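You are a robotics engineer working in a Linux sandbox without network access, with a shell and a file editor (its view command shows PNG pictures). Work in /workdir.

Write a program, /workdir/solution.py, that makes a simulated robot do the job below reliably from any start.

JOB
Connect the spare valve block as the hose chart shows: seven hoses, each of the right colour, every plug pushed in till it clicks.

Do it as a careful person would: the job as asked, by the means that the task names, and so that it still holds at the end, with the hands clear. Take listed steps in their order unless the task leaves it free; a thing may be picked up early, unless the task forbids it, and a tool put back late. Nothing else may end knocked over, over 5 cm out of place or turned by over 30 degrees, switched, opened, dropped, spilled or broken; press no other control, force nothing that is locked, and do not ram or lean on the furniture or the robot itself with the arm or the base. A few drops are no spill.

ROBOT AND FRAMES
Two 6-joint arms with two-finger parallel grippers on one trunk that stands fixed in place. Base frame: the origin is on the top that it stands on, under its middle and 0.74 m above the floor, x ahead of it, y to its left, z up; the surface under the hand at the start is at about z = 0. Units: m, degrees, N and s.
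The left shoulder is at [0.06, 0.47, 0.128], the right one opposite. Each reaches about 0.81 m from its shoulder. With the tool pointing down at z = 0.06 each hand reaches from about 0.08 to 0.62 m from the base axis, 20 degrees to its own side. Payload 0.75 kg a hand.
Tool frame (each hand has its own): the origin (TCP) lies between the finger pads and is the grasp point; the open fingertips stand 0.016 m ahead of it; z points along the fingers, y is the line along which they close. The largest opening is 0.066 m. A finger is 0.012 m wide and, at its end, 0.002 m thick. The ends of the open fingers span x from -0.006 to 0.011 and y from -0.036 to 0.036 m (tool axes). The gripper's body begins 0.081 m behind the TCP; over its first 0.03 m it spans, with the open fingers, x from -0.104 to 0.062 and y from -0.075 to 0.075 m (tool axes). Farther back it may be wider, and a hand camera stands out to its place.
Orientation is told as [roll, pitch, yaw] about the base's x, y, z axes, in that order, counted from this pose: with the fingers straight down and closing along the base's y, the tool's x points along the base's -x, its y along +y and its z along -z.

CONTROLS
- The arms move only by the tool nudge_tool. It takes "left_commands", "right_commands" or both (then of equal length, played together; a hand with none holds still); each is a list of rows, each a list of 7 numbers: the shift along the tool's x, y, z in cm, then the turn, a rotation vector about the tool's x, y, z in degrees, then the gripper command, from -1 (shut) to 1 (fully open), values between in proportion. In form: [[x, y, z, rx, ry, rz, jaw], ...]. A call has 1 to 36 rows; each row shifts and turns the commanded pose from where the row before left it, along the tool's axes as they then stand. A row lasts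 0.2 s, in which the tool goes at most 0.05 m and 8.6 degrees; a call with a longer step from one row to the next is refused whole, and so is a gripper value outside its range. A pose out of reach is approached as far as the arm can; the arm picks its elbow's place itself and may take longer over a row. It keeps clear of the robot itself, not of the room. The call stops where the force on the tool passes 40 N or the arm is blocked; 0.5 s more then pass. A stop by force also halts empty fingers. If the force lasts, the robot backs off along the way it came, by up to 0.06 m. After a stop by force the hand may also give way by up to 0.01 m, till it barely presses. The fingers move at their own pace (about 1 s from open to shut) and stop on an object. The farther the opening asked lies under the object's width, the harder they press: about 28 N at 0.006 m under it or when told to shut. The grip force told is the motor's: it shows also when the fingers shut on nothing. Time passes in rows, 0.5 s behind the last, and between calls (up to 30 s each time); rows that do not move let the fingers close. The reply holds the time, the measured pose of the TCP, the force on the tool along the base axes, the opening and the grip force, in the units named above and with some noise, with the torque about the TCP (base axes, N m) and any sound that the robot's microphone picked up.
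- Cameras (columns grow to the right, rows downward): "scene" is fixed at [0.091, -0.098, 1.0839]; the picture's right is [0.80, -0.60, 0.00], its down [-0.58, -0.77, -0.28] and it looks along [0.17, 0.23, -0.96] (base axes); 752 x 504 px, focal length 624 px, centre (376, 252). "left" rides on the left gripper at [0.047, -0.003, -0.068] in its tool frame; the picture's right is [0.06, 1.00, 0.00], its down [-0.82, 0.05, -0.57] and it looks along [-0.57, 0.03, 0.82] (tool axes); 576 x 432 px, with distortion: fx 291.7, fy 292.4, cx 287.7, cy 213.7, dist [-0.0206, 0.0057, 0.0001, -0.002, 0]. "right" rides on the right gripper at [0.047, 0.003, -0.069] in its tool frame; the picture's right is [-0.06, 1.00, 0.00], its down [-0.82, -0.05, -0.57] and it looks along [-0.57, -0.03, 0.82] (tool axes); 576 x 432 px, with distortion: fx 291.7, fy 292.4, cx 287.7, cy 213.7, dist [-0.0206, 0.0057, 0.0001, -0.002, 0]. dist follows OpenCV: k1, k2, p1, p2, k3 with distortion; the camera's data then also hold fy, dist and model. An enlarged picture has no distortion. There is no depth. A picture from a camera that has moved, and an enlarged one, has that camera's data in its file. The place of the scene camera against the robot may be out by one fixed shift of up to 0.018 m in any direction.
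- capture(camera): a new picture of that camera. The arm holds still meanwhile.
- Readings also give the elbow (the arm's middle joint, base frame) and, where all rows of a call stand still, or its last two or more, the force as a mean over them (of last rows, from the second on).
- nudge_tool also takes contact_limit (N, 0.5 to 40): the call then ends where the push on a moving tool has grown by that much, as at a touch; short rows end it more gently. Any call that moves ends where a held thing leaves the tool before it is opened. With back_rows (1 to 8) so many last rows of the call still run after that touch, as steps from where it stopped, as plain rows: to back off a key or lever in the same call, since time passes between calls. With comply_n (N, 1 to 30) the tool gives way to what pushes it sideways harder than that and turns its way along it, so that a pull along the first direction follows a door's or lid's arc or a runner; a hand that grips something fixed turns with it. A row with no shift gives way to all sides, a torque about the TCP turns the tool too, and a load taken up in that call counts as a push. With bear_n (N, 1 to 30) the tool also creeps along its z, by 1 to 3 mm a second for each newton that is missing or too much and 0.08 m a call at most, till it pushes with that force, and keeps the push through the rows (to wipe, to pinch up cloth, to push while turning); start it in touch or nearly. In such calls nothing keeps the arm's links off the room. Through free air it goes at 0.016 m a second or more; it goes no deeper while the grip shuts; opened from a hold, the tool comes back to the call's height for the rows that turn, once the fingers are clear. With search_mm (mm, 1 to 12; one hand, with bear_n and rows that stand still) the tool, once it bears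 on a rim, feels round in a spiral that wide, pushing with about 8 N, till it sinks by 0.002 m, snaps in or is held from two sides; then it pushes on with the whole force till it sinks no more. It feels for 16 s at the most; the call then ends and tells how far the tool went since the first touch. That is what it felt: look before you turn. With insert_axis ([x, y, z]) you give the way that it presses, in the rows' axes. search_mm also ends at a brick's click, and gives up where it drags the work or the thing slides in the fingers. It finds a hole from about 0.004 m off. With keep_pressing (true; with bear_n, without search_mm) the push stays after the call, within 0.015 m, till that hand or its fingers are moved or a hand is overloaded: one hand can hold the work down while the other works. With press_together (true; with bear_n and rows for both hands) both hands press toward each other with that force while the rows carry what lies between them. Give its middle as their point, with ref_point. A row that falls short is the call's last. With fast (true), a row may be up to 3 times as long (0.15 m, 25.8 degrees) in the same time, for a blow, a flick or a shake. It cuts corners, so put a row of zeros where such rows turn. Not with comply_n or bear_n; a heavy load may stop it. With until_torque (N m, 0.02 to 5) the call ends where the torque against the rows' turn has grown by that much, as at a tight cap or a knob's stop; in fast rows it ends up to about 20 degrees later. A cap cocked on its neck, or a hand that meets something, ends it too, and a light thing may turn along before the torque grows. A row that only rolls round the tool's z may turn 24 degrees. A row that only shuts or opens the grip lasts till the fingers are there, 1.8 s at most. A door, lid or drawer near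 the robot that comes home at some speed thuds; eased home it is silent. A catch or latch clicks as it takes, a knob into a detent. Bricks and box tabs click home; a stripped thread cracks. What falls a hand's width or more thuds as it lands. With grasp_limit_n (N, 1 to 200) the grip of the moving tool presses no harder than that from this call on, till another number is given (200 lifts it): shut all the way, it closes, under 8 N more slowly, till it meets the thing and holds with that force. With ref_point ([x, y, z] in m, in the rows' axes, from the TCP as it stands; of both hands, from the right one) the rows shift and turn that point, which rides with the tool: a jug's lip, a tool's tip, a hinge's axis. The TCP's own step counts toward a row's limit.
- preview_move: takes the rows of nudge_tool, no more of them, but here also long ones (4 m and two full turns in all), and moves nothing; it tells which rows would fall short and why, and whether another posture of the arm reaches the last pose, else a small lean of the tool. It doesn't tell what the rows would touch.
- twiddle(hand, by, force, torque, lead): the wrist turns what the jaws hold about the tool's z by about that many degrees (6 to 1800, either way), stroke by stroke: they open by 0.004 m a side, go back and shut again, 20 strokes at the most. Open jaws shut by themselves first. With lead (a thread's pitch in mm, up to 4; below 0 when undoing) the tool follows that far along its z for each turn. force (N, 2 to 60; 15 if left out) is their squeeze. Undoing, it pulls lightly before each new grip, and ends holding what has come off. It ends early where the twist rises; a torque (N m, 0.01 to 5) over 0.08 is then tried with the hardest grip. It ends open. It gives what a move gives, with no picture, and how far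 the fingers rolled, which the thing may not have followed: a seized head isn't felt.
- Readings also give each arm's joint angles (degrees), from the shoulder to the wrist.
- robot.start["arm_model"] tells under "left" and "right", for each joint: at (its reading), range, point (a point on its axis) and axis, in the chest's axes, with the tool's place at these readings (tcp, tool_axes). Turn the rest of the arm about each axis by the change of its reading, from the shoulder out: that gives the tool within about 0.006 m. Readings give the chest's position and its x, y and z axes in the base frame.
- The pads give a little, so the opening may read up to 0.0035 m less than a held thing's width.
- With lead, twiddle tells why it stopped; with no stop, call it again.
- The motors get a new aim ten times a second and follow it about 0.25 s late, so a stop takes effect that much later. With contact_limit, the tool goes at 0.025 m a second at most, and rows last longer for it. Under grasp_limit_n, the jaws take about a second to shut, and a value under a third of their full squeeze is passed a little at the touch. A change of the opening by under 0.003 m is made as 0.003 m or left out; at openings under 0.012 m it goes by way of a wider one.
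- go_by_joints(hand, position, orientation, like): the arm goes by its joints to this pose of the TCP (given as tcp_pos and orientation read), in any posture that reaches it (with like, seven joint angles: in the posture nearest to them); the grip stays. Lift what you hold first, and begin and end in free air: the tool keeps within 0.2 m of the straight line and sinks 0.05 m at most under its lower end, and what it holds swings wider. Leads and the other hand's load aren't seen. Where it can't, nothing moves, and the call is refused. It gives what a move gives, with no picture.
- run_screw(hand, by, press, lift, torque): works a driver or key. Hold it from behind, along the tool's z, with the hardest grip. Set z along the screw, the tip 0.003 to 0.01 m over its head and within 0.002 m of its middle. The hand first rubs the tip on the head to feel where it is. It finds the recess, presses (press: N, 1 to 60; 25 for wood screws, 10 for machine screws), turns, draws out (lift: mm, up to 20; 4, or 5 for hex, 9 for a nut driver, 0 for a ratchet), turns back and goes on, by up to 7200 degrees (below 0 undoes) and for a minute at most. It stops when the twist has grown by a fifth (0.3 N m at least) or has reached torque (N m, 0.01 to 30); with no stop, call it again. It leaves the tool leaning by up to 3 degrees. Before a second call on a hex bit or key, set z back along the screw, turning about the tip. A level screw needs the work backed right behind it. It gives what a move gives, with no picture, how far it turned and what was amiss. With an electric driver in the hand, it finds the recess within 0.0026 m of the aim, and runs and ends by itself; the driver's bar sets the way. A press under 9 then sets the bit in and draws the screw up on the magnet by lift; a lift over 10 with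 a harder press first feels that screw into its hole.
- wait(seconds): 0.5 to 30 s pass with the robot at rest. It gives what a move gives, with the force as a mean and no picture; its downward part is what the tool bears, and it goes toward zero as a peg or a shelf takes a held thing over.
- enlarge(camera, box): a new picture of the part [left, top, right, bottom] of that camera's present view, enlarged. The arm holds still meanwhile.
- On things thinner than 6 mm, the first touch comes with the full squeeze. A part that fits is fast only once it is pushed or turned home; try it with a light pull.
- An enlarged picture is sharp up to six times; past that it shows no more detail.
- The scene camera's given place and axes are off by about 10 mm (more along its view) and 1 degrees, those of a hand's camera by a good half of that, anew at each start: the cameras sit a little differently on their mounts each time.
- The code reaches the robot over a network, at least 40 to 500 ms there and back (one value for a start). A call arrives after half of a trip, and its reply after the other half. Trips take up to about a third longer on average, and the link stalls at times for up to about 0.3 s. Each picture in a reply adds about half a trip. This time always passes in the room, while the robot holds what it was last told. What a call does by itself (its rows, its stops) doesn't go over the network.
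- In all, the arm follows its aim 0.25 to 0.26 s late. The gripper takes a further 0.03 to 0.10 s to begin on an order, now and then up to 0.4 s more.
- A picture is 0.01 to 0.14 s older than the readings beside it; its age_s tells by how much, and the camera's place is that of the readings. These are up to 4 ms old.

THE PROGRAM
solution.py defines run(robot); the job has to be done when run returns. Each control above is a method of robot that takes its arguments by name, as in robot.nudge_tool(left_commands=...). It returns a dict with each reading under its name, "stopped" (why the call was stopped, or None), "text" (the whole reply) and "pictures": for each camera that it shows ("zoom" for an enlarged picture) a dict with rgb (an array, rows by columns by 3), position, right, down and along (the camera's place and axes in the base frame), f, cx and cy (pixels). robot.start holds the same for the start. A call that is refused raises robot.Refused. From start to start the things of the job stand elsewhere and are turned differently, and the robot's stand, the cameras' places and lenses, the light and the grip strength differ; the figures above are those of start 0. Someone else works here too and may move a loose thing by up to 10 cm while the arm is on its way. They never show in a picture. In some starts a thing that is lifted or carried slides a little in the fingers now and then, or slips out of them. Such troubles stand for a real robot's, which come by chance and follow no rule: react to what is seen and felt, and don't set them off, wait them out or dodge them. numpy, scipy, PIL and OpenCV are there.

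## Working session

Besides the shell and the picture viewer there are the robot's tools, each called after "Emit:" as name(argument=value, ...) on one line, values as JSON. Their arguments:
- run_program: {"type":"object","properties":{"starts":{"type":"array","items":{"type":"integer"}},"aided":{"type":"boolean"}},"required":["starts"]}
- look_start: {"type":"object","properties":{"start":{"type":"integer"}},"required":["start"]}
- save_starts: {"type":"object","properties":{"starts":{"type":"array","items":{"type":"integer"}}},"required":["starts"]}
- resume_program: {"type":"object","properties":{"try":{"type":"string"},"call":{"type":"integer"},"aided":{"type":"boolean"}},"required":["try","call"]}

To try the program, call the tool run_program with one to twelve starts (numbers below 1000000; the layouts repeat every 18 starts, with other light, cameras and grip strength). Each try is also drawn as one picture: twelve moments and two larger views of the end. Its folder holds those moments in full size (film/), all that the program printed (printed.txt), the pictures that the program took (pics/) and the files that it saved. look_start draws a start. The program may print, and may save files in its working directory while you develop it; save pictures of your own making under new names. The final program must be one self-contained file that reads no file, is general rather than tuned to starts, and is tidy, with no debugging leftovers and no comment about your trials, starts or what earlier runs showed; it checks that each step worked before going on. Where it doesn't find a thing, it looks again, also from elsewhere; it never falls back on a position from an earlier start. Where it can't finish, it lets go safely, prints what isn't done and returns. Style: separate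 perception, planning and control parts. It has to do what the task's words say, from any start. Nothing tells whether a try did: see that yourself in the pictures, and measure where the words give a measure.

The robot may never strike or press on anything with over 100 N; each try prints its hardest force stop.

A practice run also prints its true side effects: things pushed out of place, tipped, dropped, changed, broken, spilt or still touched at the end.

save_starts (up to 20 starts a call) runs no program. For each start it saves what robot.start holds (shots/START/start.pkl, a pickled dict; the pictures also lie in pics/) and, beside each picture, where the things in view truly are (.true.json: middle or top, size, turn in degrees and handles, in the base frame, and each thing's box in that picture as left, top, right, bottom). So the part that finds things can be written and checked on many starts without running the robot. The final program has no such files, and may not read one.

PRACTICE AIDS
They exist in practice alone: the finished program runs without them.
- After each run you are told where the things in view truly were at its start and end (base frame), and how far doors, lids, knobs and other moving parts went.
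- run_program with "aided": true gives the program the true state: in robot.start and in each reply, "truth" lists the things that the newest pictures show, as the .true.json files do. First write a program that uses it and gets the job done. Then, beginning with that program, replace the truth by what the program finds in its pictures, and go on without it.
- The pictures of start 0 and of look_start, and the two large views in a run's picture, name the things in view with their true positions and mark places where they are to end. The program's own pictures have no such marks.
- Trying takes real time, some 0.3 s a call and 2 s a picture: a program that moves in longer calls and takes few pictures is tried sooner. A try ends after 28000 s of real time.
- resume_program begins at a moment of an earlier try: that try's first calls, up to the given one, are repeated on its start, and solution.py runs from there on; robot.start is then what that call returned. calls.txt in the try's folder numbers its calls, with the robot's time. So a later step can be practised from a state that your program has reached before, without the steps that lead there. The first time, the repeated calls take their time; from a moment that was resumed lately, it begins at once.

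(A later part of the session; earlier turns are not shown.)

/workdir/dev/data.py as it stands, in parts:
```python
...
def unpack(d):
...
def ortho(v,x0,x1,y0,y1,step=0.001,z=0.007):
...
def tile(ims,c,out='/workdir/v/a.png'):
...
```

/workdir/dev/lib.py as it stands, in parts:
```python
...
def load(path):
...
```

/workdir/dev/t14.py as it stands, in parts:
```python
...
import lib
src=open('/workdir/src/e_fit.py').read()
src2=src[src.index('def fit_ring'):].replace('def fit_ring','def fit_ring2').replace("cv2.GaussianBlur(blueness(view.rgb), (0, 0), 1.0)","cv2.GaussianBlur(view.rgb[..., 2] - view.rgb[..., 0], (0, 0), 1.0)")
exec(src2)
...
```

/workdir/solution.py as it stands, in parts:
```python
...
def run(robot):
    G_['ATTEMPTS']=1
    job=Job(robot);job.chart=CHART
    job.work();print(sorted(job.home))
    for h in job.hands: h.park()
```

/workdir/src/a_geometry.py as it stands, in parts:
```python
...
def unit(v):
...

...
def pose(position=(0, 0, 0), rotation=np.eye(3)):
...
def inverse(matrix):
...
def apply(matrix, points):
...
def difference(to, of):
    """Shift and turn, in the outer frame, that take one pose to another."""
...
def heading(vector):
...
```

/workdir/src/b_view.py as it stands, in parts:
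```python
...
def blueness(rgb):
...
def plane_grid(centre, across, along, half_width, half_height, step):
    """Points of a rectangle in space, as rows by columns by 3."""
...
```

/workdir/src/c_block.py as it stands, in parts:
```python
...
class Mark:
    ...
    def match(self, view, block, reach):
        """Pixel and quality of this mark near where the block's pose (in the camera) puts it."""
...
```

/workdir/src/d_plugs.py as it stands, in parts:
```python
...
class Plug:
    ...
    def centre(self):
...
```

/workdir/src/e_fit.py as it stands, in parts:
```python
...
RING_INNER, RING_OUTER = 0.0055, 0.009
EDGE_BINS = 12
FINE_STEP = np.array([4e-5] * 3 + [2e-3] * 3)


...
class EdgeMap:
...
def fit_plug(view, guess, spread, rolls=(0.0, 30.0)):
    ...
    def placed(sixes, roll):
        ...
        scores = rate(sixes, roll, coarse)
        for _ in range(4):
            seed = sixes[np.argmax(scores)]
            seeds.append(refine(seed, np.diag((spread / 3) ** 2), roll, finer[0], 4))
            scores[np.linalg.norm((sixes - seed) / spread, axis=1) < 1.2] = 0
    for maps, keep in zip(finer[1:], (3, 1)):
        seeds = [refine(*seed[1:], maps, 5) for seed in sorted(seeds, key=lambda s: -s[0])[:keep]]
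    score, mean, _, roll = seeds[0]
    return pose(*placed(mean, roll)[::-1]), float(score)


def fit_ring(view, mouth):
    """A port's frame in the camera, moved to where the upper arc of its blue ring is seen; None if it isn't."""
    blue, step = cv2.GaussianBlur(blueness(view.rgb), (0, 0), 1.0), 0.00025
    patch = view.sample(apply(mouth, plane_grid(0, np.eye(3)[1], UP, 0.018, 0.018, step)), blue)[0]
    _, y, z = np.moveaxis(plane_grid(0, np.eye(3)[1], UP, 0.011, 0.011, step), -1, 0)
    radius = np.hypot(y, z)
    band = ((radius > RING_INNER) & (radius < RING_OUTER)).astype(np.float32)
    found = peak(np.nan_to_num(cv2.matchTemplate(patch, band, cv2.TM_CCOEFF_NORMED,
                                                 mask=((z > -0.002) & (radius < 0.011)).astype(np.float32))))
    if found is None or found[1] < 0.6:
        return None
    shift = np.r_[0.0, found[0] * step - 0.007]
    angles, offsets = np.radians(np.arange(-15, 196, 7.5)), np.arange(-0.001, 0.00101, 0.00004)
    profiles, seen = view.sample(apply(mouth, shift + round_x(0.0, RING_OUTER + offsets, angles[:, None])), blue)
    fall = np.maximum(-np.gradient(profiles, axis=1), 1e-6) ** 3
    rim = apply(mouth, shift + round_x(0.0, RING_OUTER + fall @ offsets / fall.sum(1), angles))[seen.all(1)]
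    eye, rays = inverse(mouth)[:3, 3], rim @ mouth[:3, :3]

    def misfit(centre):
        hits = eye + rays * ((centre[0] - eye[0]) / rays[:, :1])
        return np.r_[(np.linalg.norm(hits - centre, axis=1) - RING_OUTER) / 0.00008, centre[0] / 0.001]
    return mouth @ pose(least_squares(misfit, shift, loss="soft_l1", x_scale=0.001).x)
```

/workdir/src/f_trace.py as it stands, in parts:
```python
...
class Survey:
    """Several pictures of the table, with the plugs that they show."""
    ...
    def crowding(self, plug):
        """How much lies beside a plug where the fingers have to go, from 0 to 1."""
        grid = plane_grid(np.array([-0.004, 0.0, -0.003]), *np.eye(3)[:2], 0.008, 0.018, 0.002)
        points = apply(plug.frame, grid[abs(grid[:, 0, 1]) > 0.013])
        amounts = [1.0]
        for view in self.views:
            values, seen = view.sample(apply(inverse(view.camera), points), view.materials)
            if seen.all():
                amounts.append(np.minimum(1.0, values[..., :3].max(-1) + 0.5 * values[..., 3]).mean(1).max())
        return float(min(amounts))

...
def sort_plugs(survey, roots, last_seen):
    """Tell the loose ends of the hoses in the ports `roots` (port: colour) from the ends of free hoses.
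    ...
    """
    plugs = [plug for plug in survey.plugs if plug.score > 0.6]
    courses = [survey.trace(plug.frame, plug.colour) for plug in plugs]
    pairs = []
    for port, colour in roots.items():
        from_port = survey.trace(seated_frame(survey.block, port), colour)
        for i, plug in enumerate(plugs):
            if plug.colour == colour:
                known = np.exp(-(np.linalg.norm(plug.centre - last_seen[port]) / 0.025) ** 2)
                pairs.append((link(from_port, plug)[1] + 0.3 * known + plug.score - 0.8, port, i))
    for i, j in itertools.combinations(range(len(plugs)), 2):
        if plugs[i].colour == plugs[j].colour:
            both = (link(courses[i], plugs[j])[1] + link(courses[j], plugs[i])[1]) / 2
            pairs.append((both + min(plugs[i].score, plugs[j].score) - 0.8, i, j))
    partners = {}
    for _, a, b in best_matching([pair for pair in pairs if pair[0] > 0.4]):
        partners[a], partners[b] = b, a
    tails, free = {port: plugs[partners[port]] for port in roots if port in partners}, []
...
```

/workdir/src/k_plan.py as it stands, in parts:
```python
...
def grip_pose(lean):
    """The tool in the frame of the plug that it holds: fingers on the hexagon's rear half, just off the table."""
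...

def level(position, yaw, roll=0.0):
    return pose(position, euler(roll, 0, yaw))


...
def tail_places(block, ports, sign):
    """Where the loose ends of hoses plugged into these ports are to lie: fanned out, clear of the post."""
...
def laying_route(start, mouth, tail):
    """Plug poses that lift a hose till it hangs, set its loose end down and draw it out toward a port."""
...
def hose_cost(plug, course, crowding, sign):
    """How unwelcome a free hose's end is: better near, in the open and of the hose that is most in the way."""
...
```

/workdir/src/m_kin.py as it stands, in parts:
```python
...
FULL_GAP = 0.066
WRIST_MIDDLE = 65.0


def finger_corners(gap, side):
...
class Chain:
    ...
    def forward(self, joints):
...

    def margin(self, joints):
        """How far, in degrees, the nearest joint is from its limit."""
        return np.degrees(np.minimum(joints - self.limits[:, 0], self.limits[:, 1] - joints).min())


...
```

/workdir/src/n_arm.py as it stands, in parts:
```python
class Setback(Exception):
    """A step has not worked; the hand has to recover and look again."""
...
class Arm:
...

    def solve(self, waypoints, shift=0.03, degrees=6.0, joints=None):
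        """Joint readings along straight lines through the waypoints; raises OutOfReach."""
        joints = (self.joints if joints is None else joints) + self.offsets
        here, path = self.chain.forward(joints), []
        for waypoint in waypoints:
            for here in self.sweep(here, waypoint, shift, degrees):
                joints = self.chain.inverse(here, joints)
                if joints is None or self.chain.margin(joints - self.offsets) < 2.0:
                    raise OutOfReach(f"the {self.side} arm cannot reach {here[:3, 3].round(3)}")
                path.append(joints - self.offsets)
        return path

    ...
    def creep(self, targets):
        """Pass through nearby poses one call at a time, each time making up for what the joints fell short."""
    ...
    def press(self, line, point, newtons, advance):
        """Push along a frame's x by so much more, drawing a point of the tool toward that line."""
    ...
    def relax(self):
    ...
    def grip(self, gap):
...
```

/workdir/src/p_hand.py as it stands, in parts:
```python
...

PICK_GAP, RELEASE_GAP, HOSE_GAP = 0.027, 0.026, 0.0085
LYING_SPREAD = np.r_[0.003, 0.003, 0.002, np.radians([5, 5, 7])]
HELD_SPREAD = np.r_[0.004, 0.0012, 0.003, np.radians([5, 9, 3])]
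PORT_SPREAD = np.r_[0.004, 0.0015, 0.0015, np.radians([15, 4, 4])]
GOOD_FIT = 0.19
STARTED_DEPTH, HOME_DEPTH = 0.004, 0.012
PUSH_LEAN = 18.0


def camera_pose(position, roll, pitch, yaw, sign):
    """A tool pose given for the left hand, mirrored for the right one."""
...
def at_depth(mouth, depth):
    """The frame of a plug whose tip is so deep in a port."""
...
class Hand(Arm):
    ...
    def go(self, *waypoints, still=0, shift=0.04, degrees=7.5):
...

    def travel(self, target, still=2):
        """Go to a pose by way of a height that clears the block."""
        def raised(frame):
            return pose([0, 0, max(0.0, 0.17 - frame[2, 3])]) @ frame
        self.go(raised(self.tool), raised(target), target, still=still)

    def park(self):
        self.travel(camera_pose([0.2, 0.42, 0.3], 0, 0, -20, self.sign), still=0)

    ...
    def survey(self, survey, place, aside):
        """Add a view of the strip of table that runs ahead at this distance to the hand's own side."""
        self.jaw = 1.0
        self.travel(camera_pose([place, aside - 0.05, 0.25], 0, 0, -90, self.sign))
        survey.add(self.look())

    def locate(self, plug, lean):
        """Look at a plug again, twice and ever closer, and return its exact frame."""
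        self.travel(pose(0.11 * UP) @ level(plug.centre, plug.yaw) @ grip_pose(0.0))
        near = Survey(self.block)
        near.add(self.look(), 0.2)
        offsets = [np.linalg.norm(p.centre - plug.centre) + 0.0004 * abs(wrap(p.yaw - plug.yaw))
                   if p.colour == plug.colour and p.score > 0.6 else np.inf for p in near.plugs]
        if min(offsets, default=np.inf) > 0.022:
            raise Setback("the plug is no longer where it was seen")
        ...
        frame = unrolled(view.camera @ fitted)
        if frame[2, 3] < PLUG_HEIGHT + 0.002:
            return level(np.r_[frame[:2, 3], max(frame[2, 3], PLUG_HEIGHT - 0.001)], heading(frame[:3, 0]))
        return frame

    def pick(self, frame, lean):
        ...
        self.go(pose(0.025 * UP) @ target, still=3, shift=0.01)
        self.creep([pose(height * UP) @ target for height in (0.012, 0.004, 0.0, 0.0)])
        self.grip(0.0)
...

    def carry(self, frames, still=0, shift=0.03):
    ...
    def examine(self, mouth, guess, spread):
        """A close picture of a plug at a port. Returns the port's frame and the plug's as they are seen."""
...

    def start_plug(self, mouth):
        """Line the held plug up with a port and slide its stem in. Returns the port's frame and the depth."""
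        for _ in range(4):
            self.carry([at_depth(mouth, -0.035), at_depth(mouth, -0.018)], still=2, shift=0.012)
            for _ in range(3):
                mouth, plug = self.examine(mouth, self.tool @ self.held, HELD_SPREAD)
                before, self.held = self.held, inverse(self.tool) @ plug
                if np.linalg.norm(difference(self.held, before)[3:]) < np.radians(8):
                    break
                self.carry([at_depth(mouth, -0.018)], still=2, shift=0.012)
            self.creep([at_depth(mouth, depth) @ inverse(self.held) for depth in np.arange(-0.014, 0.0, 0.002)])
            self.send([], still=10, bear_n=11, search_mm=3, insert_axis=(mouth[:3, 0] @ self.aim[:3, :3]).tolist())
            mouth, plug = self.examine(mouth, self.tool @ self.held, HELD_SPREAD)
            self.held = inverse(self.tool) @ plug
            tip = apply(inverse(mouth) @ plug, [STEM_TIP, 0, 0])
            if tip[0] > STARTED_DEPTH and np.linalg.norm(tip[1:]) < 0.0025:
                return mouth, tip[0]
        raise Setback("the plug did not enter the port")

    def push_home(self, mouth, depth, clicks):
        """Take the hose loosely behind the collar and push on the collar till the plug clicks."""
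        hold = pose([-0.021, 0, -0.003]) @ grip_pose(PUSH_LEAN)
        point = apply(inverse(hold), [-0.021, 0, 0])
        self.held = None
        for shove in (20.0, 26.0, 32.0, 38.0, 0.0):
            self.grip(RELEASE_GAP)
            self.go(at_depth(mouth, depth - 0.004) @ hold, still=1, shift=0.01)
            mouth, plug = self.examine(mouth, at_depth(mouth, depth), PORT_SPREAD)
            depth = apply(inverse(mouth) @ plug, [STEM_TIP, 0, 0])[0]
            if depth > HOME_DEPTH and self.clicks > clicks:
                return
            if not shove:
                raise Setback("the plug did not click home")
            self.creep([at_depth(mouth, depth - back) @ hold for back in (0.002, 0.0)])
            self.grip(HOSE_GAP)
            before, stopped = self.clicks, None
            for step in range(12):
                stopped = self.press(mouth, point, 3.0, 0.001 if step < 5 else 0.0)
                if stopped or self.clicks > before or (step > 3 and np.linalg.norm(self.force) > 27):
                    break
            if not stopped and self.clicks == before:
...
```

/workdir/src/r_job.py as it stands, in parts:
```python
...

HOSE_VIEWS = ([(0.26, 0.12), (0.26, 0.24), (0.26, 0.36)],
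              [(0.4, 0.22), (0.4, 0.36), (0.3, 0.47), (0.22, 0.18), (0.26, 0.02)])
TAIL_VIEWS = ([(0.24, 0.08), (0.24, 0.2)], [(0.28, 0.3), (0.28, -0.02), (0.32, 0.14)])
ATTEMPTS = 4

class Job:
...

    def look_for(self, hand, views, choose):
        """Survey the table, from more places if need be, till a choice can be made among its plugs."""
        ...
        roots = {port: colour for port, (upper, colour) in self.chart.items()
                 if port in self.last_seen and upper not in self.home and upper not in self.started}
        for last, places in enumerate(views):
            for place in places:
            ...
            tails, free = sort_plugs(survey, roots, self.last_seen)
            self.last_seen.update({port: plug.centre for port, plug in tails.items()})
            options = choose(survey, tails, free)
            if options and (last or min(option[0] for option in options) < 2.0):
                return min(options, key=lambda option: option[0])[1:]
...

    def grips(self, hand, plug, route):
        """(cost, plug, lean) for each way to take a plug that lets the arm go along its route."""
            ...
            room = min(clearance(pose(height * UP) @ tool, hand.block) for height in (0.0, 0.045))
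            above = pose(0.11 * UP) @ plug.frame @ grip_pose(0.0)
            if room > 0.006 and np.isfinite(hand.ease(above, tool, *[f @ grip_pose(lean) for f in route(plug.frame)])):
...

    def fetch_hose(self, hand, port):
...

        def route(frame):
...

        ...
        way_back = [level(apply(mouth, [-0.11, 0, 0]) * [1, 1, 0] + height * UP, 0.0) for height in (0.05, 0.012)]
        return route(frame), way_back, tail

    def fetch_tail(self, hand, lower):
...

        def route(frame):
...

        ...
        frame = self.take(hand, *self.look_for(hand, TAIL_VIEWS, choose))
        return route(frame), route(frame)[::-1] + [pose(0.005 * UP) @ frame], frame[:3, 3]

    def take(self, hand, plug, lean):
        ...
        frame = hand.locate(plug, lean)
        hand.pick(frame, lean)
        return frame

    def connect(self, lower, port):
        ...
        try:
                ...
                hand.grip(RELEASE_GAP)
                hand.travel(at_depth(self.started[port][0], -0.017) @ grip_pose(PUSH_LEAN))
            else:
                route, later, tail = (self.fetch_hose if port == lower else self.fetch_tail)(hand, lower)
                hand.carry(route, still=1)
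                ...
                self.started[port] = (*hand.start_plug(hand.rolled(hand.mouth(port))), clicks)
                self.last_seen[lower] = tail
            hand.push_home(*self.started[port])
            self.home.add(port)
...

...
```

```bash
cd /workdir && python - <<'EOF'
p='src/e_fit.py';s=open(p).read()
s=s.replace("cv2.GaussianBlur(blueness(view.rgb), (0, 0), 1.0)","cv2.GaussianBlur(view.rgb[..., 2] - view.rgb[..., 0], (0, 0), 1.0)")
s=s.replace('''    return pose(*placed(mean, roll)[::-1]), float(score)''','''    rotation, centre = placed(mean, roll)
    return pose(centre * OUTLINE_SCALE, rotation), float(score)''')
s=s.replace("EDGE_BINS = 12\n","EDGE_BINS = 12\nOUTLINE_SCALE = 0.986  # blurred edges show a plug slightly smaller, and so farther off, than it is\n")
open(p,'w').write(s)
EOF
cat >> dev/data.py <<'EOF'
def offline(run,n):
    class U(pickle.Unpickler):
        def persistent_load(s,p): return None
    return U(open(f'/workdir/runs/{run}/ck_{n}.pkl','rb')).load()[0]
def surveys(run):
    out=[]
    for d in pickle.load(open(f'/workdir/runs/{run}/data.pkl','rb')):
        if d['tag']=='survey': out.append(d)
    return out
def resurvey(d):
    S=Survey(d['block'])
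    for v in d['views']: S.add(unpack(v))
    return S
def draw_survey(S,tails,free,k=.7,box=(0.0,0.65,-0.55,0.55)):
    x0,x1,y0,y1=box;im=None
    for v in S.views:
        o=ortho(v,*box);g=plane_grid(np.array([(x0+x1)/2,(y0+y1)/2,0]),np.array([0,-1.,0]),np.array([-1.,0,0]),(y1-y0)/2,(x1-x0)/2,0.001)
        dist=np.where(o.sum(-1)>0,np.linalg.norm(g-v.camera[:3,3],axis=-1),9)
        if im is None: im,best=o,dist
        else: m=dist<best;im[m]=o[m];best=np.minimum(best,dist)
    im=bgr(im);px=lambda P:(int((y1-P[1])*1000),int((x1-P[0])*1000))
    for p in S.plugs:
        if p.score>0.6: cv2.arrowedLine(im,px(p.centre),px(apply(p.frame,[0.03,0,0])),(0,0,255),1)
    for p,c in free:
        cv2.polylines(im,[np.array([px(q) for q in c])],False,(0,255,0),1);cv2.putText(im,'%.2f'%p.score,px(p.centre+[0,-0.01,0]),0,0.55,(255,0,255),2)
    for n,p in tails.items(): cv2.putText(im,n,px(p.centre+[-0.04,0.005,0]),0,0.8,(0,255,255),2)
    return cv2.resize(im,None,fx=k,fy=k,interpolation=cv2.INTER_AREA)
EOF
cd dev && python - <<'EOF'
from data import *
job=offline('028_start7',116);H=job.hands[0];d=surveys('028_start7')[-1];S=resurvey(d);tails,free=sort_plugs(S,d['roots'],d['last'])
mouth,tail=H.mouth('1'),tail_places(H.block,'1234',1)['1']
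print(H.chain.points,np.degrees(H.chain.limits))
for p,c in free:
    print(p.centre,p.yaw,p.score,S.crowding(p),hose_cost(p,c,S.crowding(p),1),[(round(o[0],2),o[2]) for o in job.grips(H,p,lambda f:laying_route(f,mouth,tail))])
    try: H.solve([pose(0.11*UP)@p.frame@grip_pose(0),p.frame@grip_pose(22)]+[f@grip_pose(22) for f in laying_route(p.frame,mouth,tail)],0.06,20)
    except Setback as e: print(e)
print(inverse(H.chain.tool)@np.r_[H.chain.points[4],1],inverse(H.chain.tool)@np.r_[H.chain.points[5],1],H.chain.axes)
EOF
```

```text
[[0.06   0.4699 0.0798]
 [0.06   0.4699 0.1278]
 [0.1075 0.4319 0.4276]
 [0.2621 0.3082 0.456 ]
 [0.3394 0.2464 0.4702]
 [0.3386 0.2472 0.3655]] [[-175.  175.]
 [-104.   70.]
 [   2.  178.]
 [-175.  175.]
 [-105.  126.]
 [-175.  175.]]
[0.3895 0.3557 0.007 ] -165.00000000000003 0.9442306756973267 1.0 2.2913688783212103 [(np.float64(0.29), 22.0), (np.float64(0.1), 14.0)]
[ 0.2692 -0.1169  0.007 ] 180.0 0.9155178666114807 0.003028092673048377 0.06896426677703849 []
the left arm cannot reach [ 0.291 -0.064  0.123]
[ 0.1972 -0.1359  0.007 ] 172.5 0.9048945903778076 0.0 0.09021081924438468 []
the left arm cannot reach [ 0.217 -0.108  0.125]
[ 0.2032 -0.0749  0.007 ] 180.0 0.8734554052352905 0.0 0.15308918952941886 []
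the left arm cannot reach [ 0.217 -0.075  0.128]
[-0.      0.0001 -0.1997  1.    ] [-0.     0.    -0.095  1.   ] [[ 0.      0.     -1.    ]
 [ 0.6247  0.7809  0.    ]
 [ 0.6247  0.7809  0.    ]
 [-0.7729  0.6184 -0.1422]
 [ 0.6246  0.781   0.001 ]
 [ 0.0081 -0.0078  0.9999]]
```

```bash
cd /workdir/dev && python - <<'EOF'
from data import *
d=surveys('028_start7')[-1];S=resurvey(d);tails,free=sort_plugs(S,d['roots'],d['last'])
ims=[]
for v in S.views:
    im=bgr(v);im[v.hidden>0]=im[v.hidden>0]//2+np.array([0,0,60],np.uint8);ims.append(cv2.resize(im,None,fx=.8,fy=.8))
ims.append(draw_survey(S,tails,free,.5,(0,0.69,-0.3,0.62)))
tile(ims,4);print([(p.centre[:2].round(3),round(p.score,2),p.colour) for p in S.plugs],[v.camera[:3,3] for v in S.views])
EOF
```

```text
[(array([0.389, 0.356]), 0.94, 'blue'), (array([0.119, 0.135]), 0.93, 'blue'), (array([ 0.269, -0.117]), 0.92, 'black'), (array([ 0.197, -0.136]), 0.9, 'red'), (array([0.121, 0.175]), 0.9, 'blue'), (array([ 0.203, -0.075]), 0.87, 'black'), (array([ 0.223, -0.296]), 0.7, 'blue'), (array([ 0.281, -0.266]), 0.62, 'blue')] [array([0.2574, 0.1119, 0.318 ]), array([0.257 , 0.2308, 0.3185]), array([0.2576, 0.3535, 0.3188])]
```

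View /workdir/v/a.png

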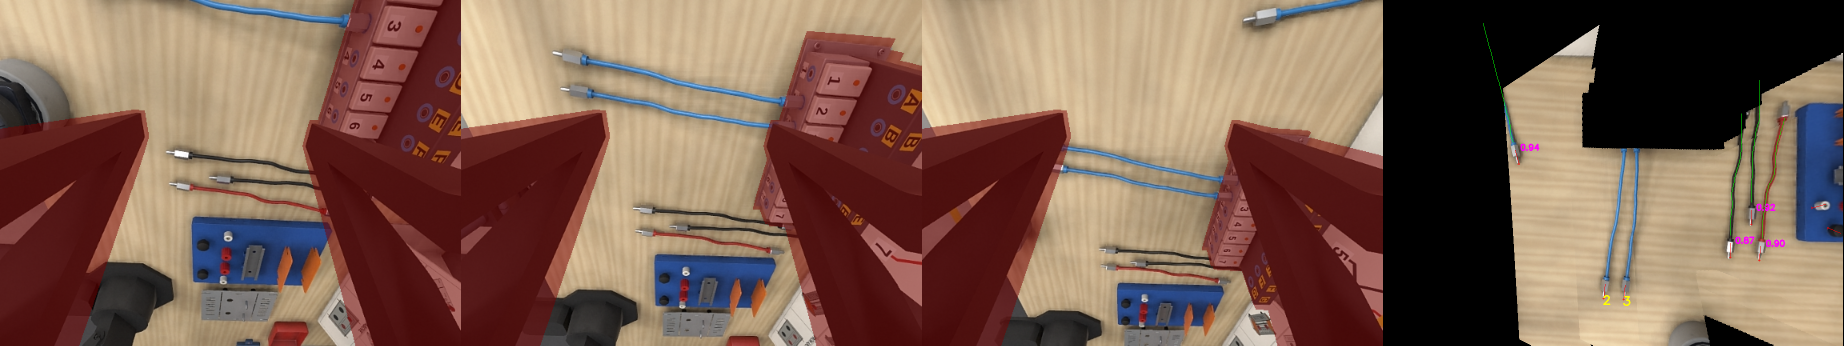

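```bash
cd /workdir && python - <<'EOF'
p='src/m_kin.py';s=open(p).read()
s=s.replace('WRIST_MIDDLE = 65.0\n','WRIST_MIDDLE = 65.0\nEASY_REACH = 0.575\n')
s=s.replace('''    def margin(self''','''    def within_reach(self, tool):
        """This pose, drawn level toward the shoulder if the arm would be nearly straight in it."""
        out = apply(tool @ inverse(self.tool), self.points[4]) - self.points[1]
        excess = np.linalg.norm(out[:2]) - np.sqrt(max(EASY_REACH ** 2 - out[2] ** 2, 0.0))
        return pose(-max(excess, 0.0) * unit(out * [1, 1, 0])) @ tool

    def margin(self''')
open(p,'w').write(s)
p='src/n_arm.py';s=open(p).read()
s=s.replace('''        joints = (self.joints if joints is None else joints) + self.offsets
        here, path = self.chain.forward(joints), []
''','''        joints, least = self.joints + self.offsets, min(2.0, self.chain.margin(self.joints) - 0.3)
        here, path = self.tool, []
''').replace("shift=0.03, degrees=6.0, joints=None):","shift=0.03, degrees=6.0):").replace("self.offsets) < 2.0:","self.offsets) < least:")
open(p,'w').write(s)

p='src/f_trace.py';s=open(p).read()
s=s.replace('''        amounts = [1.0]
''','''        amounts = []
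''').replace('''            if seen.all():
                amounts.append(np.minimum(1.0, values[..., :3].max(-1) + 0.5 * values[..., 3]).mean(1).max())
        return float(min(amounts))''','''            if seen.all():
                amounts.append(np.minimum(1.0, values[..., :3].max(-1) + 0.5 * values[..., 3]).mean(1).max())
        return float(min(amounts, default=0.5))''')
s=s.replace('''                known = np.exp(-(np.linalg.norm(plug.centre - last_seen[port]) / 0.025) ** 2)
''','''                moved = np.linalg.norm(apply(inverse(survey.block), plug.centre) - last_seen.get(port, np.inf))
                known = np.exp(-(moved / 0.025) ** 2)
''')
open(p,'w').write(s)

p='src/p_hand.py';s=open(p).read()
a=s.index('    def travel(');b=s.index('    def park(')
s=s[:a]+'''    def overhead(self, tool):
        return self.chain.within_reach(pose(max(0.0, TRAVEL_HEIGHT - tool[2, 3]) * UP) @ tool)

    def travel(self, target, still=2):
        """Go to a pose by way of a height that clears the block, through the middle of the arm's range if need be."""
        up, over = self.overhead(self.tool), self.overhead(target)
        try:
            self.go(up, over, target, still=still)
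        except OutOfReach:
            self.go(up, camera_pose([0.28, 0.25, 0.22], 0, 0, -60, self.sign), over, target, still=still)

'''+s[b:]
s=s.replace('''        """Add a view of the strip of table that runs ahead at this distance to the hand's own side."""
        self.jaw = 1.0
        self.travel(camera_pose([place, aside - 0.05, 0.25], 0, 0, -90, self.sign))
''','''        """Add a view of the strip of table whose outer edge lies this far to the hand's side of the block's middle."""
        self.jaw = 1.0
        aside += self.block[1, 3] * self.sign - 0.045
        self.travel(self.chain.within_reach(camera_pose([place, aside, 0.25], 0, 0, -90, self.sign)))
''')
s=s.replace("self.travel(pose(0.11 * UP) @ level(plug.centre, plug.yaw) @ grip_pose(0.0))","self.travel(self.chain.within_reach(viewing_pose(plug.frame)))")
s=s.replace('''            return level(np.r_[frame[:2, 3], max(frame[2, 3], PLUG_HEIGHT - 0.001)], heading(frame[:3, 0]))''','''            return level(np.r_[frame[:2, 3], max(frame[2, 3], PLUG_HEIGHT)], heading(frame[:3, 0]))''')
s=s.replace("for height in (0.012, 0.004, 0.0, 0.0)])","for height in (0.012, 0.004, 0.0005, 0.0005)])")
s=s.replace("if frame[2, 3] < PLUG_HEIGHT + 0.002:","if frame[2, 3] < PLUG_HEIGHT + 0.003:")
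a=s.index('    def start_plug(');
s=s[:a]+'''    def start_plug(self, mouth):
        """Line the held plug up with a port and slide its stem in. Returns the port's frame and the depth."""
        for height in (0.0, 0.0007, -0.0007, 0.0):
            self.carry([at_depth(mouth, -0.035)], shift=0.015)
            for _ in range(3):
                self.carry([at_depth(mouth, -0.018)], still=2, shift=0.012)
                before = self.held
                mouth, _ = self.check_hold(mouth)
                if np.linalg.norm(difference(self.held, before)[3:]) < np.radians(8):
                    break
            self.slide_in(mouth @ pose(height * UP))
            mouth, tip = self.check_hold(mouth)
            if tip[0] > STARTED_DEPTH and np.linalg.norm(tip[1:]) < 0.0025:
                return mouth, tip[0]
        raise Setback("the plug did not enter the port")

    def check_hold(self, mouth):
        """Measure how the plug sits in the fingers. Returns the port's frame and the plug's tip in it."""
        mouth, plug = self.examine(mouth, self.tool @ self.held, HELD_SPREAD)
        self.held = inverse(self.tool) @ plug
        return mouth, apply(inverse(mouth) @ plug, [STEM_TIP, 0, 0])

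    def slide_in(self, mouth):
        """Push the stem gently into the port, as far as the seal."""
        self.creep([at_depth(mouth, depth) @ inverse(self.held) for depth in (-0.013, -0.009, -0.006, -0.0035, -0.0015)])
        for step in range(14):
            stopped = self.press(mouth, apply(self.held, [0.012, 0, 0]), 1.2, 0.001)
            depth = apply(inverse(mouth) @ self.tool @ self.held, [STEM_TIP, 0, 0])[0]
            if stopped or depth > 0.0065 or np.linalg.norm(self.force) > 33 or (step > 8 and depth < 0.002):
                break
        self.relax()

    def push_home(self, mouth, depth, clicks):
        """Take the hose loosely behind the plug's collar and push on the collar till the plug clicks."""
        self.held = None
        for attempt, shove in enumerate(SHOVES):
            if self.clicks > clicks:
                return
            self.grip(RELEASE_GAP)
            self.go(at_depth(mouth, depth - 0.009) @ PUSH_POSE, still=1, shift=0.01)
            mouth, plug = self.examine(mouth, at_depth(mouth, depth), PORT_SPREAD)
            depth = apply(inverse(mouth) @ plug, [STEM_TIP, 0, 0])[0]
            if depth > HOME_DEPTH and attempt > 1:
                return
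            collar = apply(plug, [COLLAR_END, 0, 0])
            contact = pose(collar, mouth[:3, :3]) @ pose([-COLLAR_END, 0, 0]) @ PUSH_POSE
            self.creep([pose(-0.005 * mouth[:3, 0]) @ contact])
            self.grip(HOSE_GAP)
            self.creep([pose(-back * mouth[:3, 0]) @ contact for back in (0.002, 0.0)])
            point = apply(inverse(self.tool), collar) * [1, 0, 1]
            for step in range(8):
                stopped = self.press(mouth, point, 3.5, 0.0)
                if stopped or self.clicks > clicks or (step > 1 and np.linalg.norm(self.force) > 26):
                    break
            if not stopped and self.clicks == clicks:
                self.press(mouth, point, shove, 0.003)
            self.relax()
        if self.clicks == clicks:
            raise Setback("the plug did not click home")

    def let_go(self):
        """Open the fingers a little and draw them out of whatever lies around them."""
        self.held = None
        self.grip(max(RELEASE_GAP, self.gap))
        tool = self.tool
        self.go(pose(-0.025 * unit(tool[:3, 2] * [0, 1, 1])) @ tool, self.chain.within_reach(pose(0.07 * UP) @ tool), shift=0.02)


'''
s=s.replace("PICK_GAP, RELEASE_GAP, HOSE_GAP = 0.027, 0.026, 0.0085","TRAVEL_HEIGHT = 0.17\nPICK_GAP, RELEASE_GAP, HOSE_GAP = 0.027, 0.026, 0.0068")
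s=s.replace("STARTED_DEPTH, HOME_DEPTH = 0.004, 0.012\nPUSH_LEAN = 18.0\n","STARTED_DEPTH, HOME_DEPTH = 0.0035, 0.0118\nPUSH_POSE = pose([-0.015, 0, -0.003]) @ grip_pose(18.0)\nSHOVES = (20.0, 26.0, 32.0, 32.0)\n")
open(p,'w').write(s)

p='src/k_plan.py';s=open(p).read()
s=s.replace('''def level(''','''def viewing_pose(plug):
    return pose(0.11 * UP) @ plug @ grip_pose(0.0)


def level(''')
open(p,'w').write(s)

p='src/r_job.py';s=open(p).read()
a=s.index('HOSE_VIEWS');b=s.index('ATTEMPTS')
s=s[:a]+'''HOSE_VIEWS = ([(0.25, 0.16), (0.26, 0.29)], [(0.27, 0.42)], [(0.2, 0.23), (0.4, 0.24), (0.4, 0.37)], [(0.3, 0.53), (0.26, 0.03)])
TAIL_VIEWS = ([(0.23, 0.12), (0.23, 0.23)], [(0.28, 0.34), (0.28, 0.01), (0.32, 0.17)])
'''+s[b:]
s=s.replace("if port in self.last_seen and upper not in self.home and upper not in self.started}","if self.is_in(port) and not self.is_in(upper)}")
s=s.replace('''        for last, places in enumerate(views):''','''        for places in views:''')
s=s.replace("{port: plug.centre for port, plug in tails.items()}","{port: apply(inverse(hand.block), plug.centre) for port, plug in tails.items()}")
s=s.replace("if options and (last or min(option[0] for option in options) < 2.0):","if options and (places is views[-1] or min(option[0] for option in options) < 1.2 + 0.6 * views.index(places)):")
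s=s.replace('''    def look_for(''','''    def is_in(self, port):
        return port in self.home or port in self.started

    def look_for(''')
s=s.replace("above = pose(0.11 * UP) @ plug.frame @ grip_pose(0.0)","above = hand.chain.within_reach(viewing_pose(plug.frame))")
s=s.replace("return route(frame), way_back, tail","return route(frame), way_back").replace("@ frame], frame[:3, 3]","@ frame]")
s=s.replace("route, later, tail = (","route, later = (").replace("                self.last_seen[lower] = tail\n","")
s=s.replace('''        hand.pick(frame, lean)
''','''        hand.pick(frame, lean)
        self.misses.pop()
''')
s=s.replace("hand.travel(at_depth(self.started[port][0], -0.017) @ grip_pose(PUSH_LEAN))","hand.travel(at_depth(self.started[port][0], -0.002) @ PUSH_POSE)")
open(p,'w').write(s)
EOF
sed -i "s/G_\['ATTEMPTS'\]=1/G_['ATTEMPTS']=2/" solution.py; python -c "
import sys;sys.path.insert(0,'dev')
from spy import *"
```

```text
(no output)
```

Emit:
run_program(starts=[7,5,4,8])

```text
start 7: the program ran to its end; ended at 1192 s after 915 calls; force stops 13, the hardest at 40 N; side effects: none; picture: runs/029_start7/film.png
truly, at the start (base frame, m): blue air hose middle [0.36, 0.415, 0.004]; hose plug middle [0.22, 0.4, 0.007], turned -84.0 degrees; blue air hose middle [0.52, 0.395, 0.004]; hose plug middle [0.383, 0.361, 0.007], turned -76.0 degrees; hose plug middle [0.657, 0.429, 0.007], turned -76.0 degrees; blue air hose middle [0.397, 0.324, 0.004]; hose plug middle [0.258, 0.343, 0.007], turned -98.0 degrees; hose plug middle [0.537, 0.306, 0.007], turned -98.0 degrees; blue air hose middle [0.352, 0.236, 0.004]; hose plug middle [0.214, 0.21, 0.007], turned -79.0 degrees; hose plug middle [0.491, 0.262, 0.007],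 turned -79.0 degrees; black air hose middle [0.339, -0.083, 0.004]; hose plug middle [0.199, -0.069, 0.007], turned -96.0 degrees; hose plug middle [0.479, -0.099, 0.007], turned -96.0 degrees; black air hose middle [0.406, -0.122, 0.004]; hose plug middle [0.266, -0.113, 0.007], turned -94.0 degrees
truly, at the end (base frame, m): blue air hose middle [0.356, 0.143, 0.068]; hose plug middle [0.399, 0.187, 0.034], turned 90.0 degrees; hose plug middle [0.454, 0.119, 0.1], turned -90.0 degrees; blue air hose middle [0.355, 0.165, 0.072]; hose plug middle [0.399, 0.153, 0.034], turned 89.0 degrees; hose plug middle [0.454, 0.187, 0.1], turned -90.0 degrees; blue air hose middle [0.355, 0.091, 0.073]; hose plug middle [0.399, 0.119, 0.034], turned 89.0 degrees; hose plug middle [0.454, 0.085, 0.1], turned -90.0 degrees; blue air hose middle [0.355, 0.118, 0.071]; hose plug middle [0.399, 0.085, 0.034], turned 89.0 degrees; hose plug middle [0.454, 0.153, 0.1], turned -90.0 degrees; black air hose middle [0.356, 0.017, 0.069]; hose plug middle [0.399, 0.051, 0.034], turned 91.0 degrees; hose plug middle [0.454, -0.017, 0.1], turned -90.0 degrees; black air hose middle [0.355, 0.046, 0.072]
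port G: the plug did not enter the port
['1', '2', '3', '4', '5', '6', '7', 'A', 'B', 'C', 'D', 'E', 'F', 'G']

start 5: the program ran to its end; ended at 984 s after 784 calls; force stops 10, the hardest at 40 N; side effects: none; picture: runs/029_start5/film.png
truly, at the start (base frame, m): blue air hose middle [0.281, 0.275, 0.004]; hose plug middle [0.147, 0.23, 0.007], turned -71.0 degrees; hose plug middle [0.415, 0.319, 0.007], turned -72.0 degrees; blue air hose middle [0.419, 0.229, 0.004]; hose plug middle [0.278, 0.23, 0.007], turned -90.0 degrees; hose plug middle [0.56, 0.228, 0.007], turned -91.0 degrees; blue air hose middle [0.283, 0.152, 0.007]; hose plug middle [0.165, 0.075, 0.007], turned -55.0 degrees; hose plug middle [0.407, 0.219, 0.007], turned -65.0 degrees; blue air hose middle [0.354, 0.174, 0.004]; hose plug middle [0.216, 0.201, 0.007], turned -105.0 degrees; hose plug middle [0.495, 0.165, 0.007], turned -89.0 degrees; black air hose middle [0.418, -0.23, 0.004]; hose plug middle [0.277, -0.218, 0.007], turned -94.0 degrees; hose plug middle [0.557, -0.25, 0.007], turned -99.0 degrees; black air hose middle [0.254, -0.243, 0.01]
truly, at the end (base frame, m): blue air hose middle [0.306, 0.043, 0.067]; hose plug middle [0.348, 0.087, 0.034], turned 90.0 degrees; hose plug middle [0.404, 0.019, 0.1], turned -90.0 degrees; blue air hose middle [0.305, 0.064, 0.073]; hose plug middle [0.349, 0.053, 0.034], turned 90.0 degrees; hose plug middle [0.404, 0.087, 0.1], turned -90.0 degrees; blue air hose middle [0.305, 0.018, 0.071]; hose plug middle [0.349, -0.015, 0.034], turned 89.0 degrees; hose plug middle [0.403, 0.053, 0.1], turned -86.0 degrees; blue air hose middle [0.305, -0.011, 0.07]; hose plug middle [0.349, 0.019, 0.034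], turned 90.0 degrees; hose plug middle [0.403, -0.015, 0.1], turned -88.0 degrees; black air hose middle [0.305, -0.055, 0.074]; hose plug middle [0.349, -0.083, 0.034], turned 90.0 degrees; hose plug middle [0.404, -0.049, 0.1], turned -91.0 degrees; black air hose middle [0.306, -0.082, 0.071]
['1', '2', '3', '4', '5', '6', '7', 'A', 'B', 'C', 'D', 'E', 'F', 'G']

start 4: the program ran to its end; ended at 1181 s after 885 calls; force stops 13, the hardest at 40 N; side effects: none; picture: runs/029_start4/film.png
truly, at the start (base frame, m): blue air hose middle [0.355, 0.279, 0.004]; hose plug middle [0.214, 0.282, 0.007], turned -92.0 degrees; hose plug middle [0.496, 0.275, 0.007], turned -93.0 degrees; blue air hose middle [0.397, 0.224, 0.006]; hose plug middle [0.337, 0.096, 0.007], turned -25.0 degrees; hose plug middle [0.447, 0.355, 0.007], turned -17.0 degrees; blue air hose middle [0.422, 0.101, 0.004]; hose plug middle [0.288, 0.058, 0.007], turned -75.0 degrees; hose plug middle [0.552, 0.156, 0.007], turned -64.0 degrees; blue air hose middle [0.429, 0.153, 0.009]; hose plug middle [0.325, 0.248, 0.007], turned 47.0 degrees; hose plug middle [0.533, 0.058, 0.007], turned 48.0 degrees; black air hose middle [0.337, -0.215, 0.005]; hose plug middle [0.197, -0.236, 0.007], turned -82.0 degrees; hose plug middle [0.476, -0.196, 0.014], turned -83.0 degrees; black air hose middle [0.401, -0.267, 0.004]
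truly, at the end (base frame, m): blue air hose middle [0.354, 0.016, 0.073]; hose plug middle [0.399, 0.003, 0.034], turned 89.0 degrees; hose plug middle [0.453, 0.037, 0.1], turned -89.0 degrees; blue air hose middle [0.355, -0.032, 0.071]; hose plug middle [0.399, -0.065, 0.034], turned 90.0 degrees; hose plug middle [0.454, 0.003, 0.1], turned -96.0 degrees; blue air hose middle [0.355, -0.059, 0.073]; hose plug middle [0.399, -0.031, 0.034], turned 89.0 degrees; hose plug middle [0.454, -0.065, 0.1], turned -89.0 degrees; blue air hose middle [0.355, -0.008, 0.069]; hose plug middle [0.454, -0.031, 0.1], turned 90.0 degrees; hose plug middle [0.398, 0.037, 0.034], turned 92.0 degrees; black air hose middle [0.354, -0.134, 0.07]; hose plug middle [0.399, -0.099, 0.034], turned 91.0 degrees; hose plug middle [0.453, -0.167, 0.1], turned -91.0 degrees; black air hose middle [0.355, -0.104, 0.072]
port 2: stopped in row 5 (left hand): the held thing left the tool; the commanded pose is now the measured one
port B: stopped in row 2 (left hand): the held thing left the tool; the commanded pose is now the measured one
port A: stopped in row 6 (left hand): the held thing left the tool; the commanded pose is now the measured one
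['1', '2', '3', '4', '5', '6', '7', 'A', 'B', 'C', 'D', 'E', 'F', 'G']

start 8: the program ran to its end; ended at 956 s after 714 calls; force stops 10, the hardest at 40 N; side effects: none; picture: runs/029_start8/film.png
truly, at the start (base frame, m): blue air hose middle [0.453, 0.32, 0.004]; hose plug middle [0.313, 0.309, 0.007], turned -85.0 degrees; hose plug middle [0.594, 0.331, 0.007], turned -85.0 degrees; blue air hose middle [0.444, 0.271, 0.004]; hose plug middle [0.305, 0.25, 0.007], turned -81.0 degrees; hose plug middle [0.584, 0.293, 0.007], turned -81.0 degrees; blue air hose middle [0.409, 0.199, 0.004]; hose plug middle [0.268, 0.193, 0.007], turned -88.0 degrees; hose plug middle [0.55, 0.204, 0.007], turned -88.0 degrees; blue air hose middle [0.393, 0.145, 0.004]; hose plug middle [0.252, 0.146, 0.007], turned -90.0 degrees; hose plug middle [0.534, 0.144, 0.007], turned -91.0 degrees; black air hose middle [0.462, -0.162, 0.042]; hose plug middle [0.341, -0.104, 0.025], turned 92.0 degrees; hose plug middle [0.587, -0.215, 0.009], turned 44.0 degrees; black air hose middle [0.37, -0.197, 0.006]
truly, at the end (base frame, m): blue air hose middle [0.356, 0.043, 0.067]; hose plug middle [0.399, 0.087, 0.034], turned 90.0 degrees; hose plug middle [0.454, 0.019, 0.1], turned -90.0 degrees; blue air hose middle [0.355, 0.064, 0.072]; hose plug middle [0.399, 0.053, 0.034], turned 90.0 degrees; hose plug middle [0.454, 0.087, 0.1], turned -90.0 degrees; blue air hose middle [0.355, -0.01, 0.072]; hose plug middle [0.399, 0.019, 0.034], turned 90.0 degrees; hose plug middle [0.454, -0.015, 0.1], turned -89.0 degrees; blue air hose middle [0.356, 0.017, 0.071]; hose plug middle [0.399, -0.015, 0.034], turned 89.0 degrees; hose plug middle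 [0.454, 0.053, 0.1], turned -89.0 degrees; black air hose middle [0.449, -0.178, 0.042]; hose plug middle [0.356, -0.081, 0.024], turned 68.0 degrees; hose plug middle [0.546, -0.272, 0.009], turned 24.0 degrees; black air hose middle [0.355, -0.087, 0.073]
port 6: no plug was found that the hand can take
port 6: no plug was found that the hand can take
port 6: the plug is no longer where it was seen
port 6: no plug was found that the hand can take
['1', '2', '3', '4', '5', '7', 'A', 'B', 'C', 'D', 'F', 'G']
```

```bash
ls -la --time-style=full-iso /workdir/runs/029_*/detail.txt
```

```text
-rw-r--r-- 1 agent agent 32170 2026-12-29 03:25:50.814654800 +0000 /workdir/runs/029_start4/detail.txt
-rw-r--r-- 1 agent agent 27401 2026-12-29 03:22:37.632132295 +0000 /workdir/runs/029_start5/detail.txt
-rw-r--r-- 1 agent agent 33645 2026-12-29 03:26:19.810090248 +0000 /workdir/runs/029_start7/detail.txt
-rw-r--r-- 1 agent agent 24877 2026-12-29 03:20:44.582430323 +0000 /workdir/runs/029_start8/detail.txt
```

```bash
cd /workdir && cat > dev/stat.py <<'EOF'
import sys,re,glob
for r in sys.argv[1:]:
  for f in sorted(glob.glob(f'/workdir/runs/{r}*/detail.txt')):
    L=open(f).read().split('\n');out=[];cur='';n1=0;q=[]
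    for l in L:
        if ' fit q' in l: q.append(float(l.split('fit q')[1].split()[0]))
        if l.startswith('   press 1.2'): n1+=1
        elif n1 and not l.startswith('   stop'): cur+='s%d'%n1;n1=0
        if re.match(r'   press [23]\d',l): cur+='!' if 'snap' in l else 'X'
        elif l.startswith('   press') and 'snap' in l: cur+='*'
        if l.startswith('   ring None'): cur+='r'
        if l.startswith('=='): out.append(l[3]+':'+cur+('' if 'home' in l else '(F)'));cur=''
    print(f.split('/')[-2],' '.join(out),'minq %.2f'%min(q or [0]))
EOF
mv dev/stat.py dev/stats.py; python dev/stats.py 029; awk '/== F home/,/== G FAIL/' runs/029_start7/detail.txt | grep -v "ring \|fit q" | cut -c1-110 | head -75
```

```text
029_start4 4:s6X! 3:s8X! 2:(F) 2:s10! 1:s8* 5:s8! 6:s8! 7:s8* E:s8! F:s9! G:s8s9s9* D:s12X! C:s7! B:s8(F) B:! A:(F) A:s8X* minq 0.23
029_start5 4:s7X* 3:s9! 2:s7! 1:s8* 5:s8* 6:s9! 7:s8! E:s9! F:s9! G:s9! D:s8! C:s9! B:s8* A:s8! minq 0.26
029_start7 4:s8! 3:s8! 2:s11! 1:s7! 5:s8X! 6:s7! 7:s9! E:s8X! F:s9! G:s8s9s8s7(F) G:s8s8* D:s9! C:s9! B:s7! A:s8! minq 0.22
029_start8 4:s8! 3:s8! 2:s6! 1:s6! 5:s10! 6:(F) 6:(F) 7:s9r! 6:(F) 6:(F) F:s7! G:s9! D:s8! C:s9! B:s10! A:s7! minq 0.24
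== F home call 548 t 721.5
  tails {'1': (133, 221, 165), '2': (129, 179, 165), '3': (127, 139, 172), '4': (128, 98, 172), '5': (136, -2,
  chose black [135.8  -2.3   7. ] -165 score 0.87 lean 22.0
   creep err [ 1.5  0.2 -0.4] [ 0.2 -0.5  0.1] F [ -4.9 -17.3   0.5]
   tip [-18.3   1.1  -1. ] collar [-59.7   0.8  -0.3] clicks 5
   creep err [-1.2  1.4  0.3] [ 0.2 -0.1 -0.2] F [-15.2 -19.5  -4.8]
   press 1.2 [-11.8  -1.3   0.5] [ -8. -10.   1.] 14.5  
   press 1.2 [-11.3  -1.2  -0.4] [-13. -19.  -1.] 14.5  
   press 1.2 [-10.4   0.2   0. ] [-15. -21.  -2.] 14.5  
   press 1.2 [-9.6  0.3 -0.2] [-17. -21.  -3.] 14.5  
   press 1.2 [-9.3  0.2 -0.1] [-13. -14.   0.] 14.5  
   press 1.2 [-8.3  0.2 -0.1] [-20. -20.  -2.] 14.5  
   press 1.2 [-7.8  0.4 -0.1] [-22. -22.  -2.] 14.5  
   press 1.2 [-5.8  0.3  0. ] [-20. -19.  -5.] 14.5  
   tip [ 7.9  0.  -2.7] collar [-33.1   0.3   2.5] clicks 5
   tip [-20.8   0.7   2.9] collar [-61.8   1.2  -1.8] clicks 5
   creep err [-0.8  0.5  0.3] [ 0.1  0.1 -0.1] F [-12.  -17.2  -2.2]
   press 1.2 [-12.5  -1.1   0.8] [-12. -17.  -1.] 14.5  
   press 1.2 [-12.3  -1.2   0.1] [-12. -16.  -0.] 14.5  
   press 1.2 [-10.8  -0.2  -0.4] [-14. -19.  -3.] 14.5  
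   press 1.2 [-9.5 -0.1 -0.4] [-19. -22.  -3.] 14.5  
   press 1.2 [-8.9 -0.1 -0.5] [-8. -7.  2.] 14.5  
   press 1.2 [-8.6  0.  -0.2] [-20. -22.  -4.] 14.5  
   press 1.2 [-8.1  0.1 -0.1] [-19. -18.  -2.] 14.5  
   press 1.2 [-6.4  0.4  0.2] [-16. -14.  -2.] 14.5  
   press 1.2 [-5.5  0.5  0.2] [-25. -24.  -4.] 14.5  
   tip [ 9.1  0.3 -3.1] collar [-31.9   0.1   2.7] clicks 5
   tip [-20.5   0.3   3.7] collar [-61.6   1.3  -1.1] clicks 5
   creep err [-0.9  1.3 -0.3] [ 0.2 -0.  -0.3] F [-13.2 -19.6  -3.9]
   press 1.2 [-11.5  -1.2   0.2] [-14. -19.  -2.] 14.5  
   press 1.2 [-10.6   0.    0.4] [-12. -17.  -1.] 14.5  
   press 1.2 [-10.1   0.1   0.4] [-14. -18.  -1.] 14.5  
   press 1.2 [-9.  -0.1  0.5] [-17. -20.  -2.] 14.5  
   press 1.2 [-8.5 -0.   0.4] [-19. -21.  -0.] 14.5  
   press 1.2 [-8.4  0.1  0.4] [-18. -16.   1.] 14.5  
   press 1.2 [-8.  -0.   0.4] [-16. -13.   3.] 14.5  
   press 1.2 [-5.3  0.2  0.2] [-22. -20.   1.] 14.5  
   tip [ 9.1  0.1 -3. ] collar [-32.    0.1   1.8] clicks 5
   tip [-20.7   1.1   3.2] collar [-61.9   1.6  -1.1] clicks 5
   creep err [0.1 1.1 1.7] [ 0.4 -0.2  0.1] F [ -8.7 -13.   -1.8]
   press 1.2 [-12.1  -1.2  -1.5] [ -9. -12.   0.] 14.5  
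   press 1.2 [-11.6  -1.1  -0.9] [-12. -12.  -1.] 14.5  
   press 1.2 [-9.8 -0.1  0.9] [-6. -5.  0.] 14.5  
   press 1.2 [-9.5 -0.1  0.9] [-15. -18.  -3.] 14.5  
   press 1.2 [-9.4  0.   0.8] [-13. -13.  -1.] 14.5  
   press 1.2 [-8.6  0.1  0.9] [-13. -10.   2.] 14.5  
   press 1.2 [-6.   0.1  0.9] [-19. -19.  -1.] 14.5  
   tip [ 8.5  0.1 -2.7] collar [-32.5  -0.5   2.6] clicks 5
!! port G: the plug did not enter the port
== G FAILED call 639 t 834.5
```

```bash
cd /workdir/dev && grep -n "chose\|!!\|^==" ../runs/029_start8/detail.txt | sed -n 9,24p | cut -c1-120; python - <<'EOF'
from data import *
ds=surveys('029_start8');ds=[d for d in ds if d['views'][0]['camera'][1,3]<0]
print([len(d['views']) for d in ds])
d=[d for d in ds if len(d['views'])==8][0];S=resurvey(d);tails,free=sort_plugs(S,d['roots'],d['last'])
ims=[]
for k in (0,1,3,4,5):
    v=S.views[k];im=bgr(v);im[v.hidden>0]=im[v.hidden>0]*.8+np.array([0,0,40],np.uint8);ims.append(im)
ims.append(draw_survey(S,tails,free,.62,(0,0.69,-0.6,0.3)))
tile(ims,3);print([(p.centre[:2].round(3),round(p.score,2),p.colour) for p in S.plugs if p.colour=='black'])
EOF
```

```text
127:  chose black [ 245.2 -240.6    7. ] -165 score 0.87 lean 22.0
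159:== 5 home call 281 t 368.3
164:!! port 6: no plug was found that the hand can take
165:== 6 FAILED call 299 t 402.7
170:!! port 6: no plug was found that the hand can take
171:== 6 FAILED call 317 t 434.9
173:  chose red [ 225.5 -161.     7. ] 165 score 0.92 lean 22.0
204:== 7 home call 369 t 499.0
209:  chose black [391.7 -13.5   7. ] 15 score 0.73 lean 22.0
210:!! port 6: the plug is no longer where it was seen
211:== 6 FAILED call 389 t 537.3
216:!! port 6: no plug was found that the hand can take
217:== 6 FAILED call 407 t 571.6
219:  chose red [ 128.5 -148.5    7. ] -173 score 0.88 lean 22.0
246:== F home call 454 t 628.2
248:  chose black [125.8 -71.2   7. ] 180 score 0.82 lean 22.0
[2, 2, 3, 6, 8, 2, 3, 6, 8, 2, 2, 3, 6, 8, 2, 3, 6, 8, 2, 2]
[(array([ 0.131, -0.071]), 0.83, 'black'), (array([ 0.591, -0.214]), 0.76, 'black'), (array([ 0.357, -0.101]), 0.75, 'black'), (array([ 0.391, -0.014]), 0.71, 'black'), (array([ 0.361, -0.079]), 0.68, 'black'), (array([ 0.391, -0.028]), 0.67, 'black'), (array([ 0.001, -0.367]), 0.59, 'black'), (array([ 0.017, -0.015]), 0.57, 'black'), (array([0.021, 0.039]), 0.57, 'black')]
```

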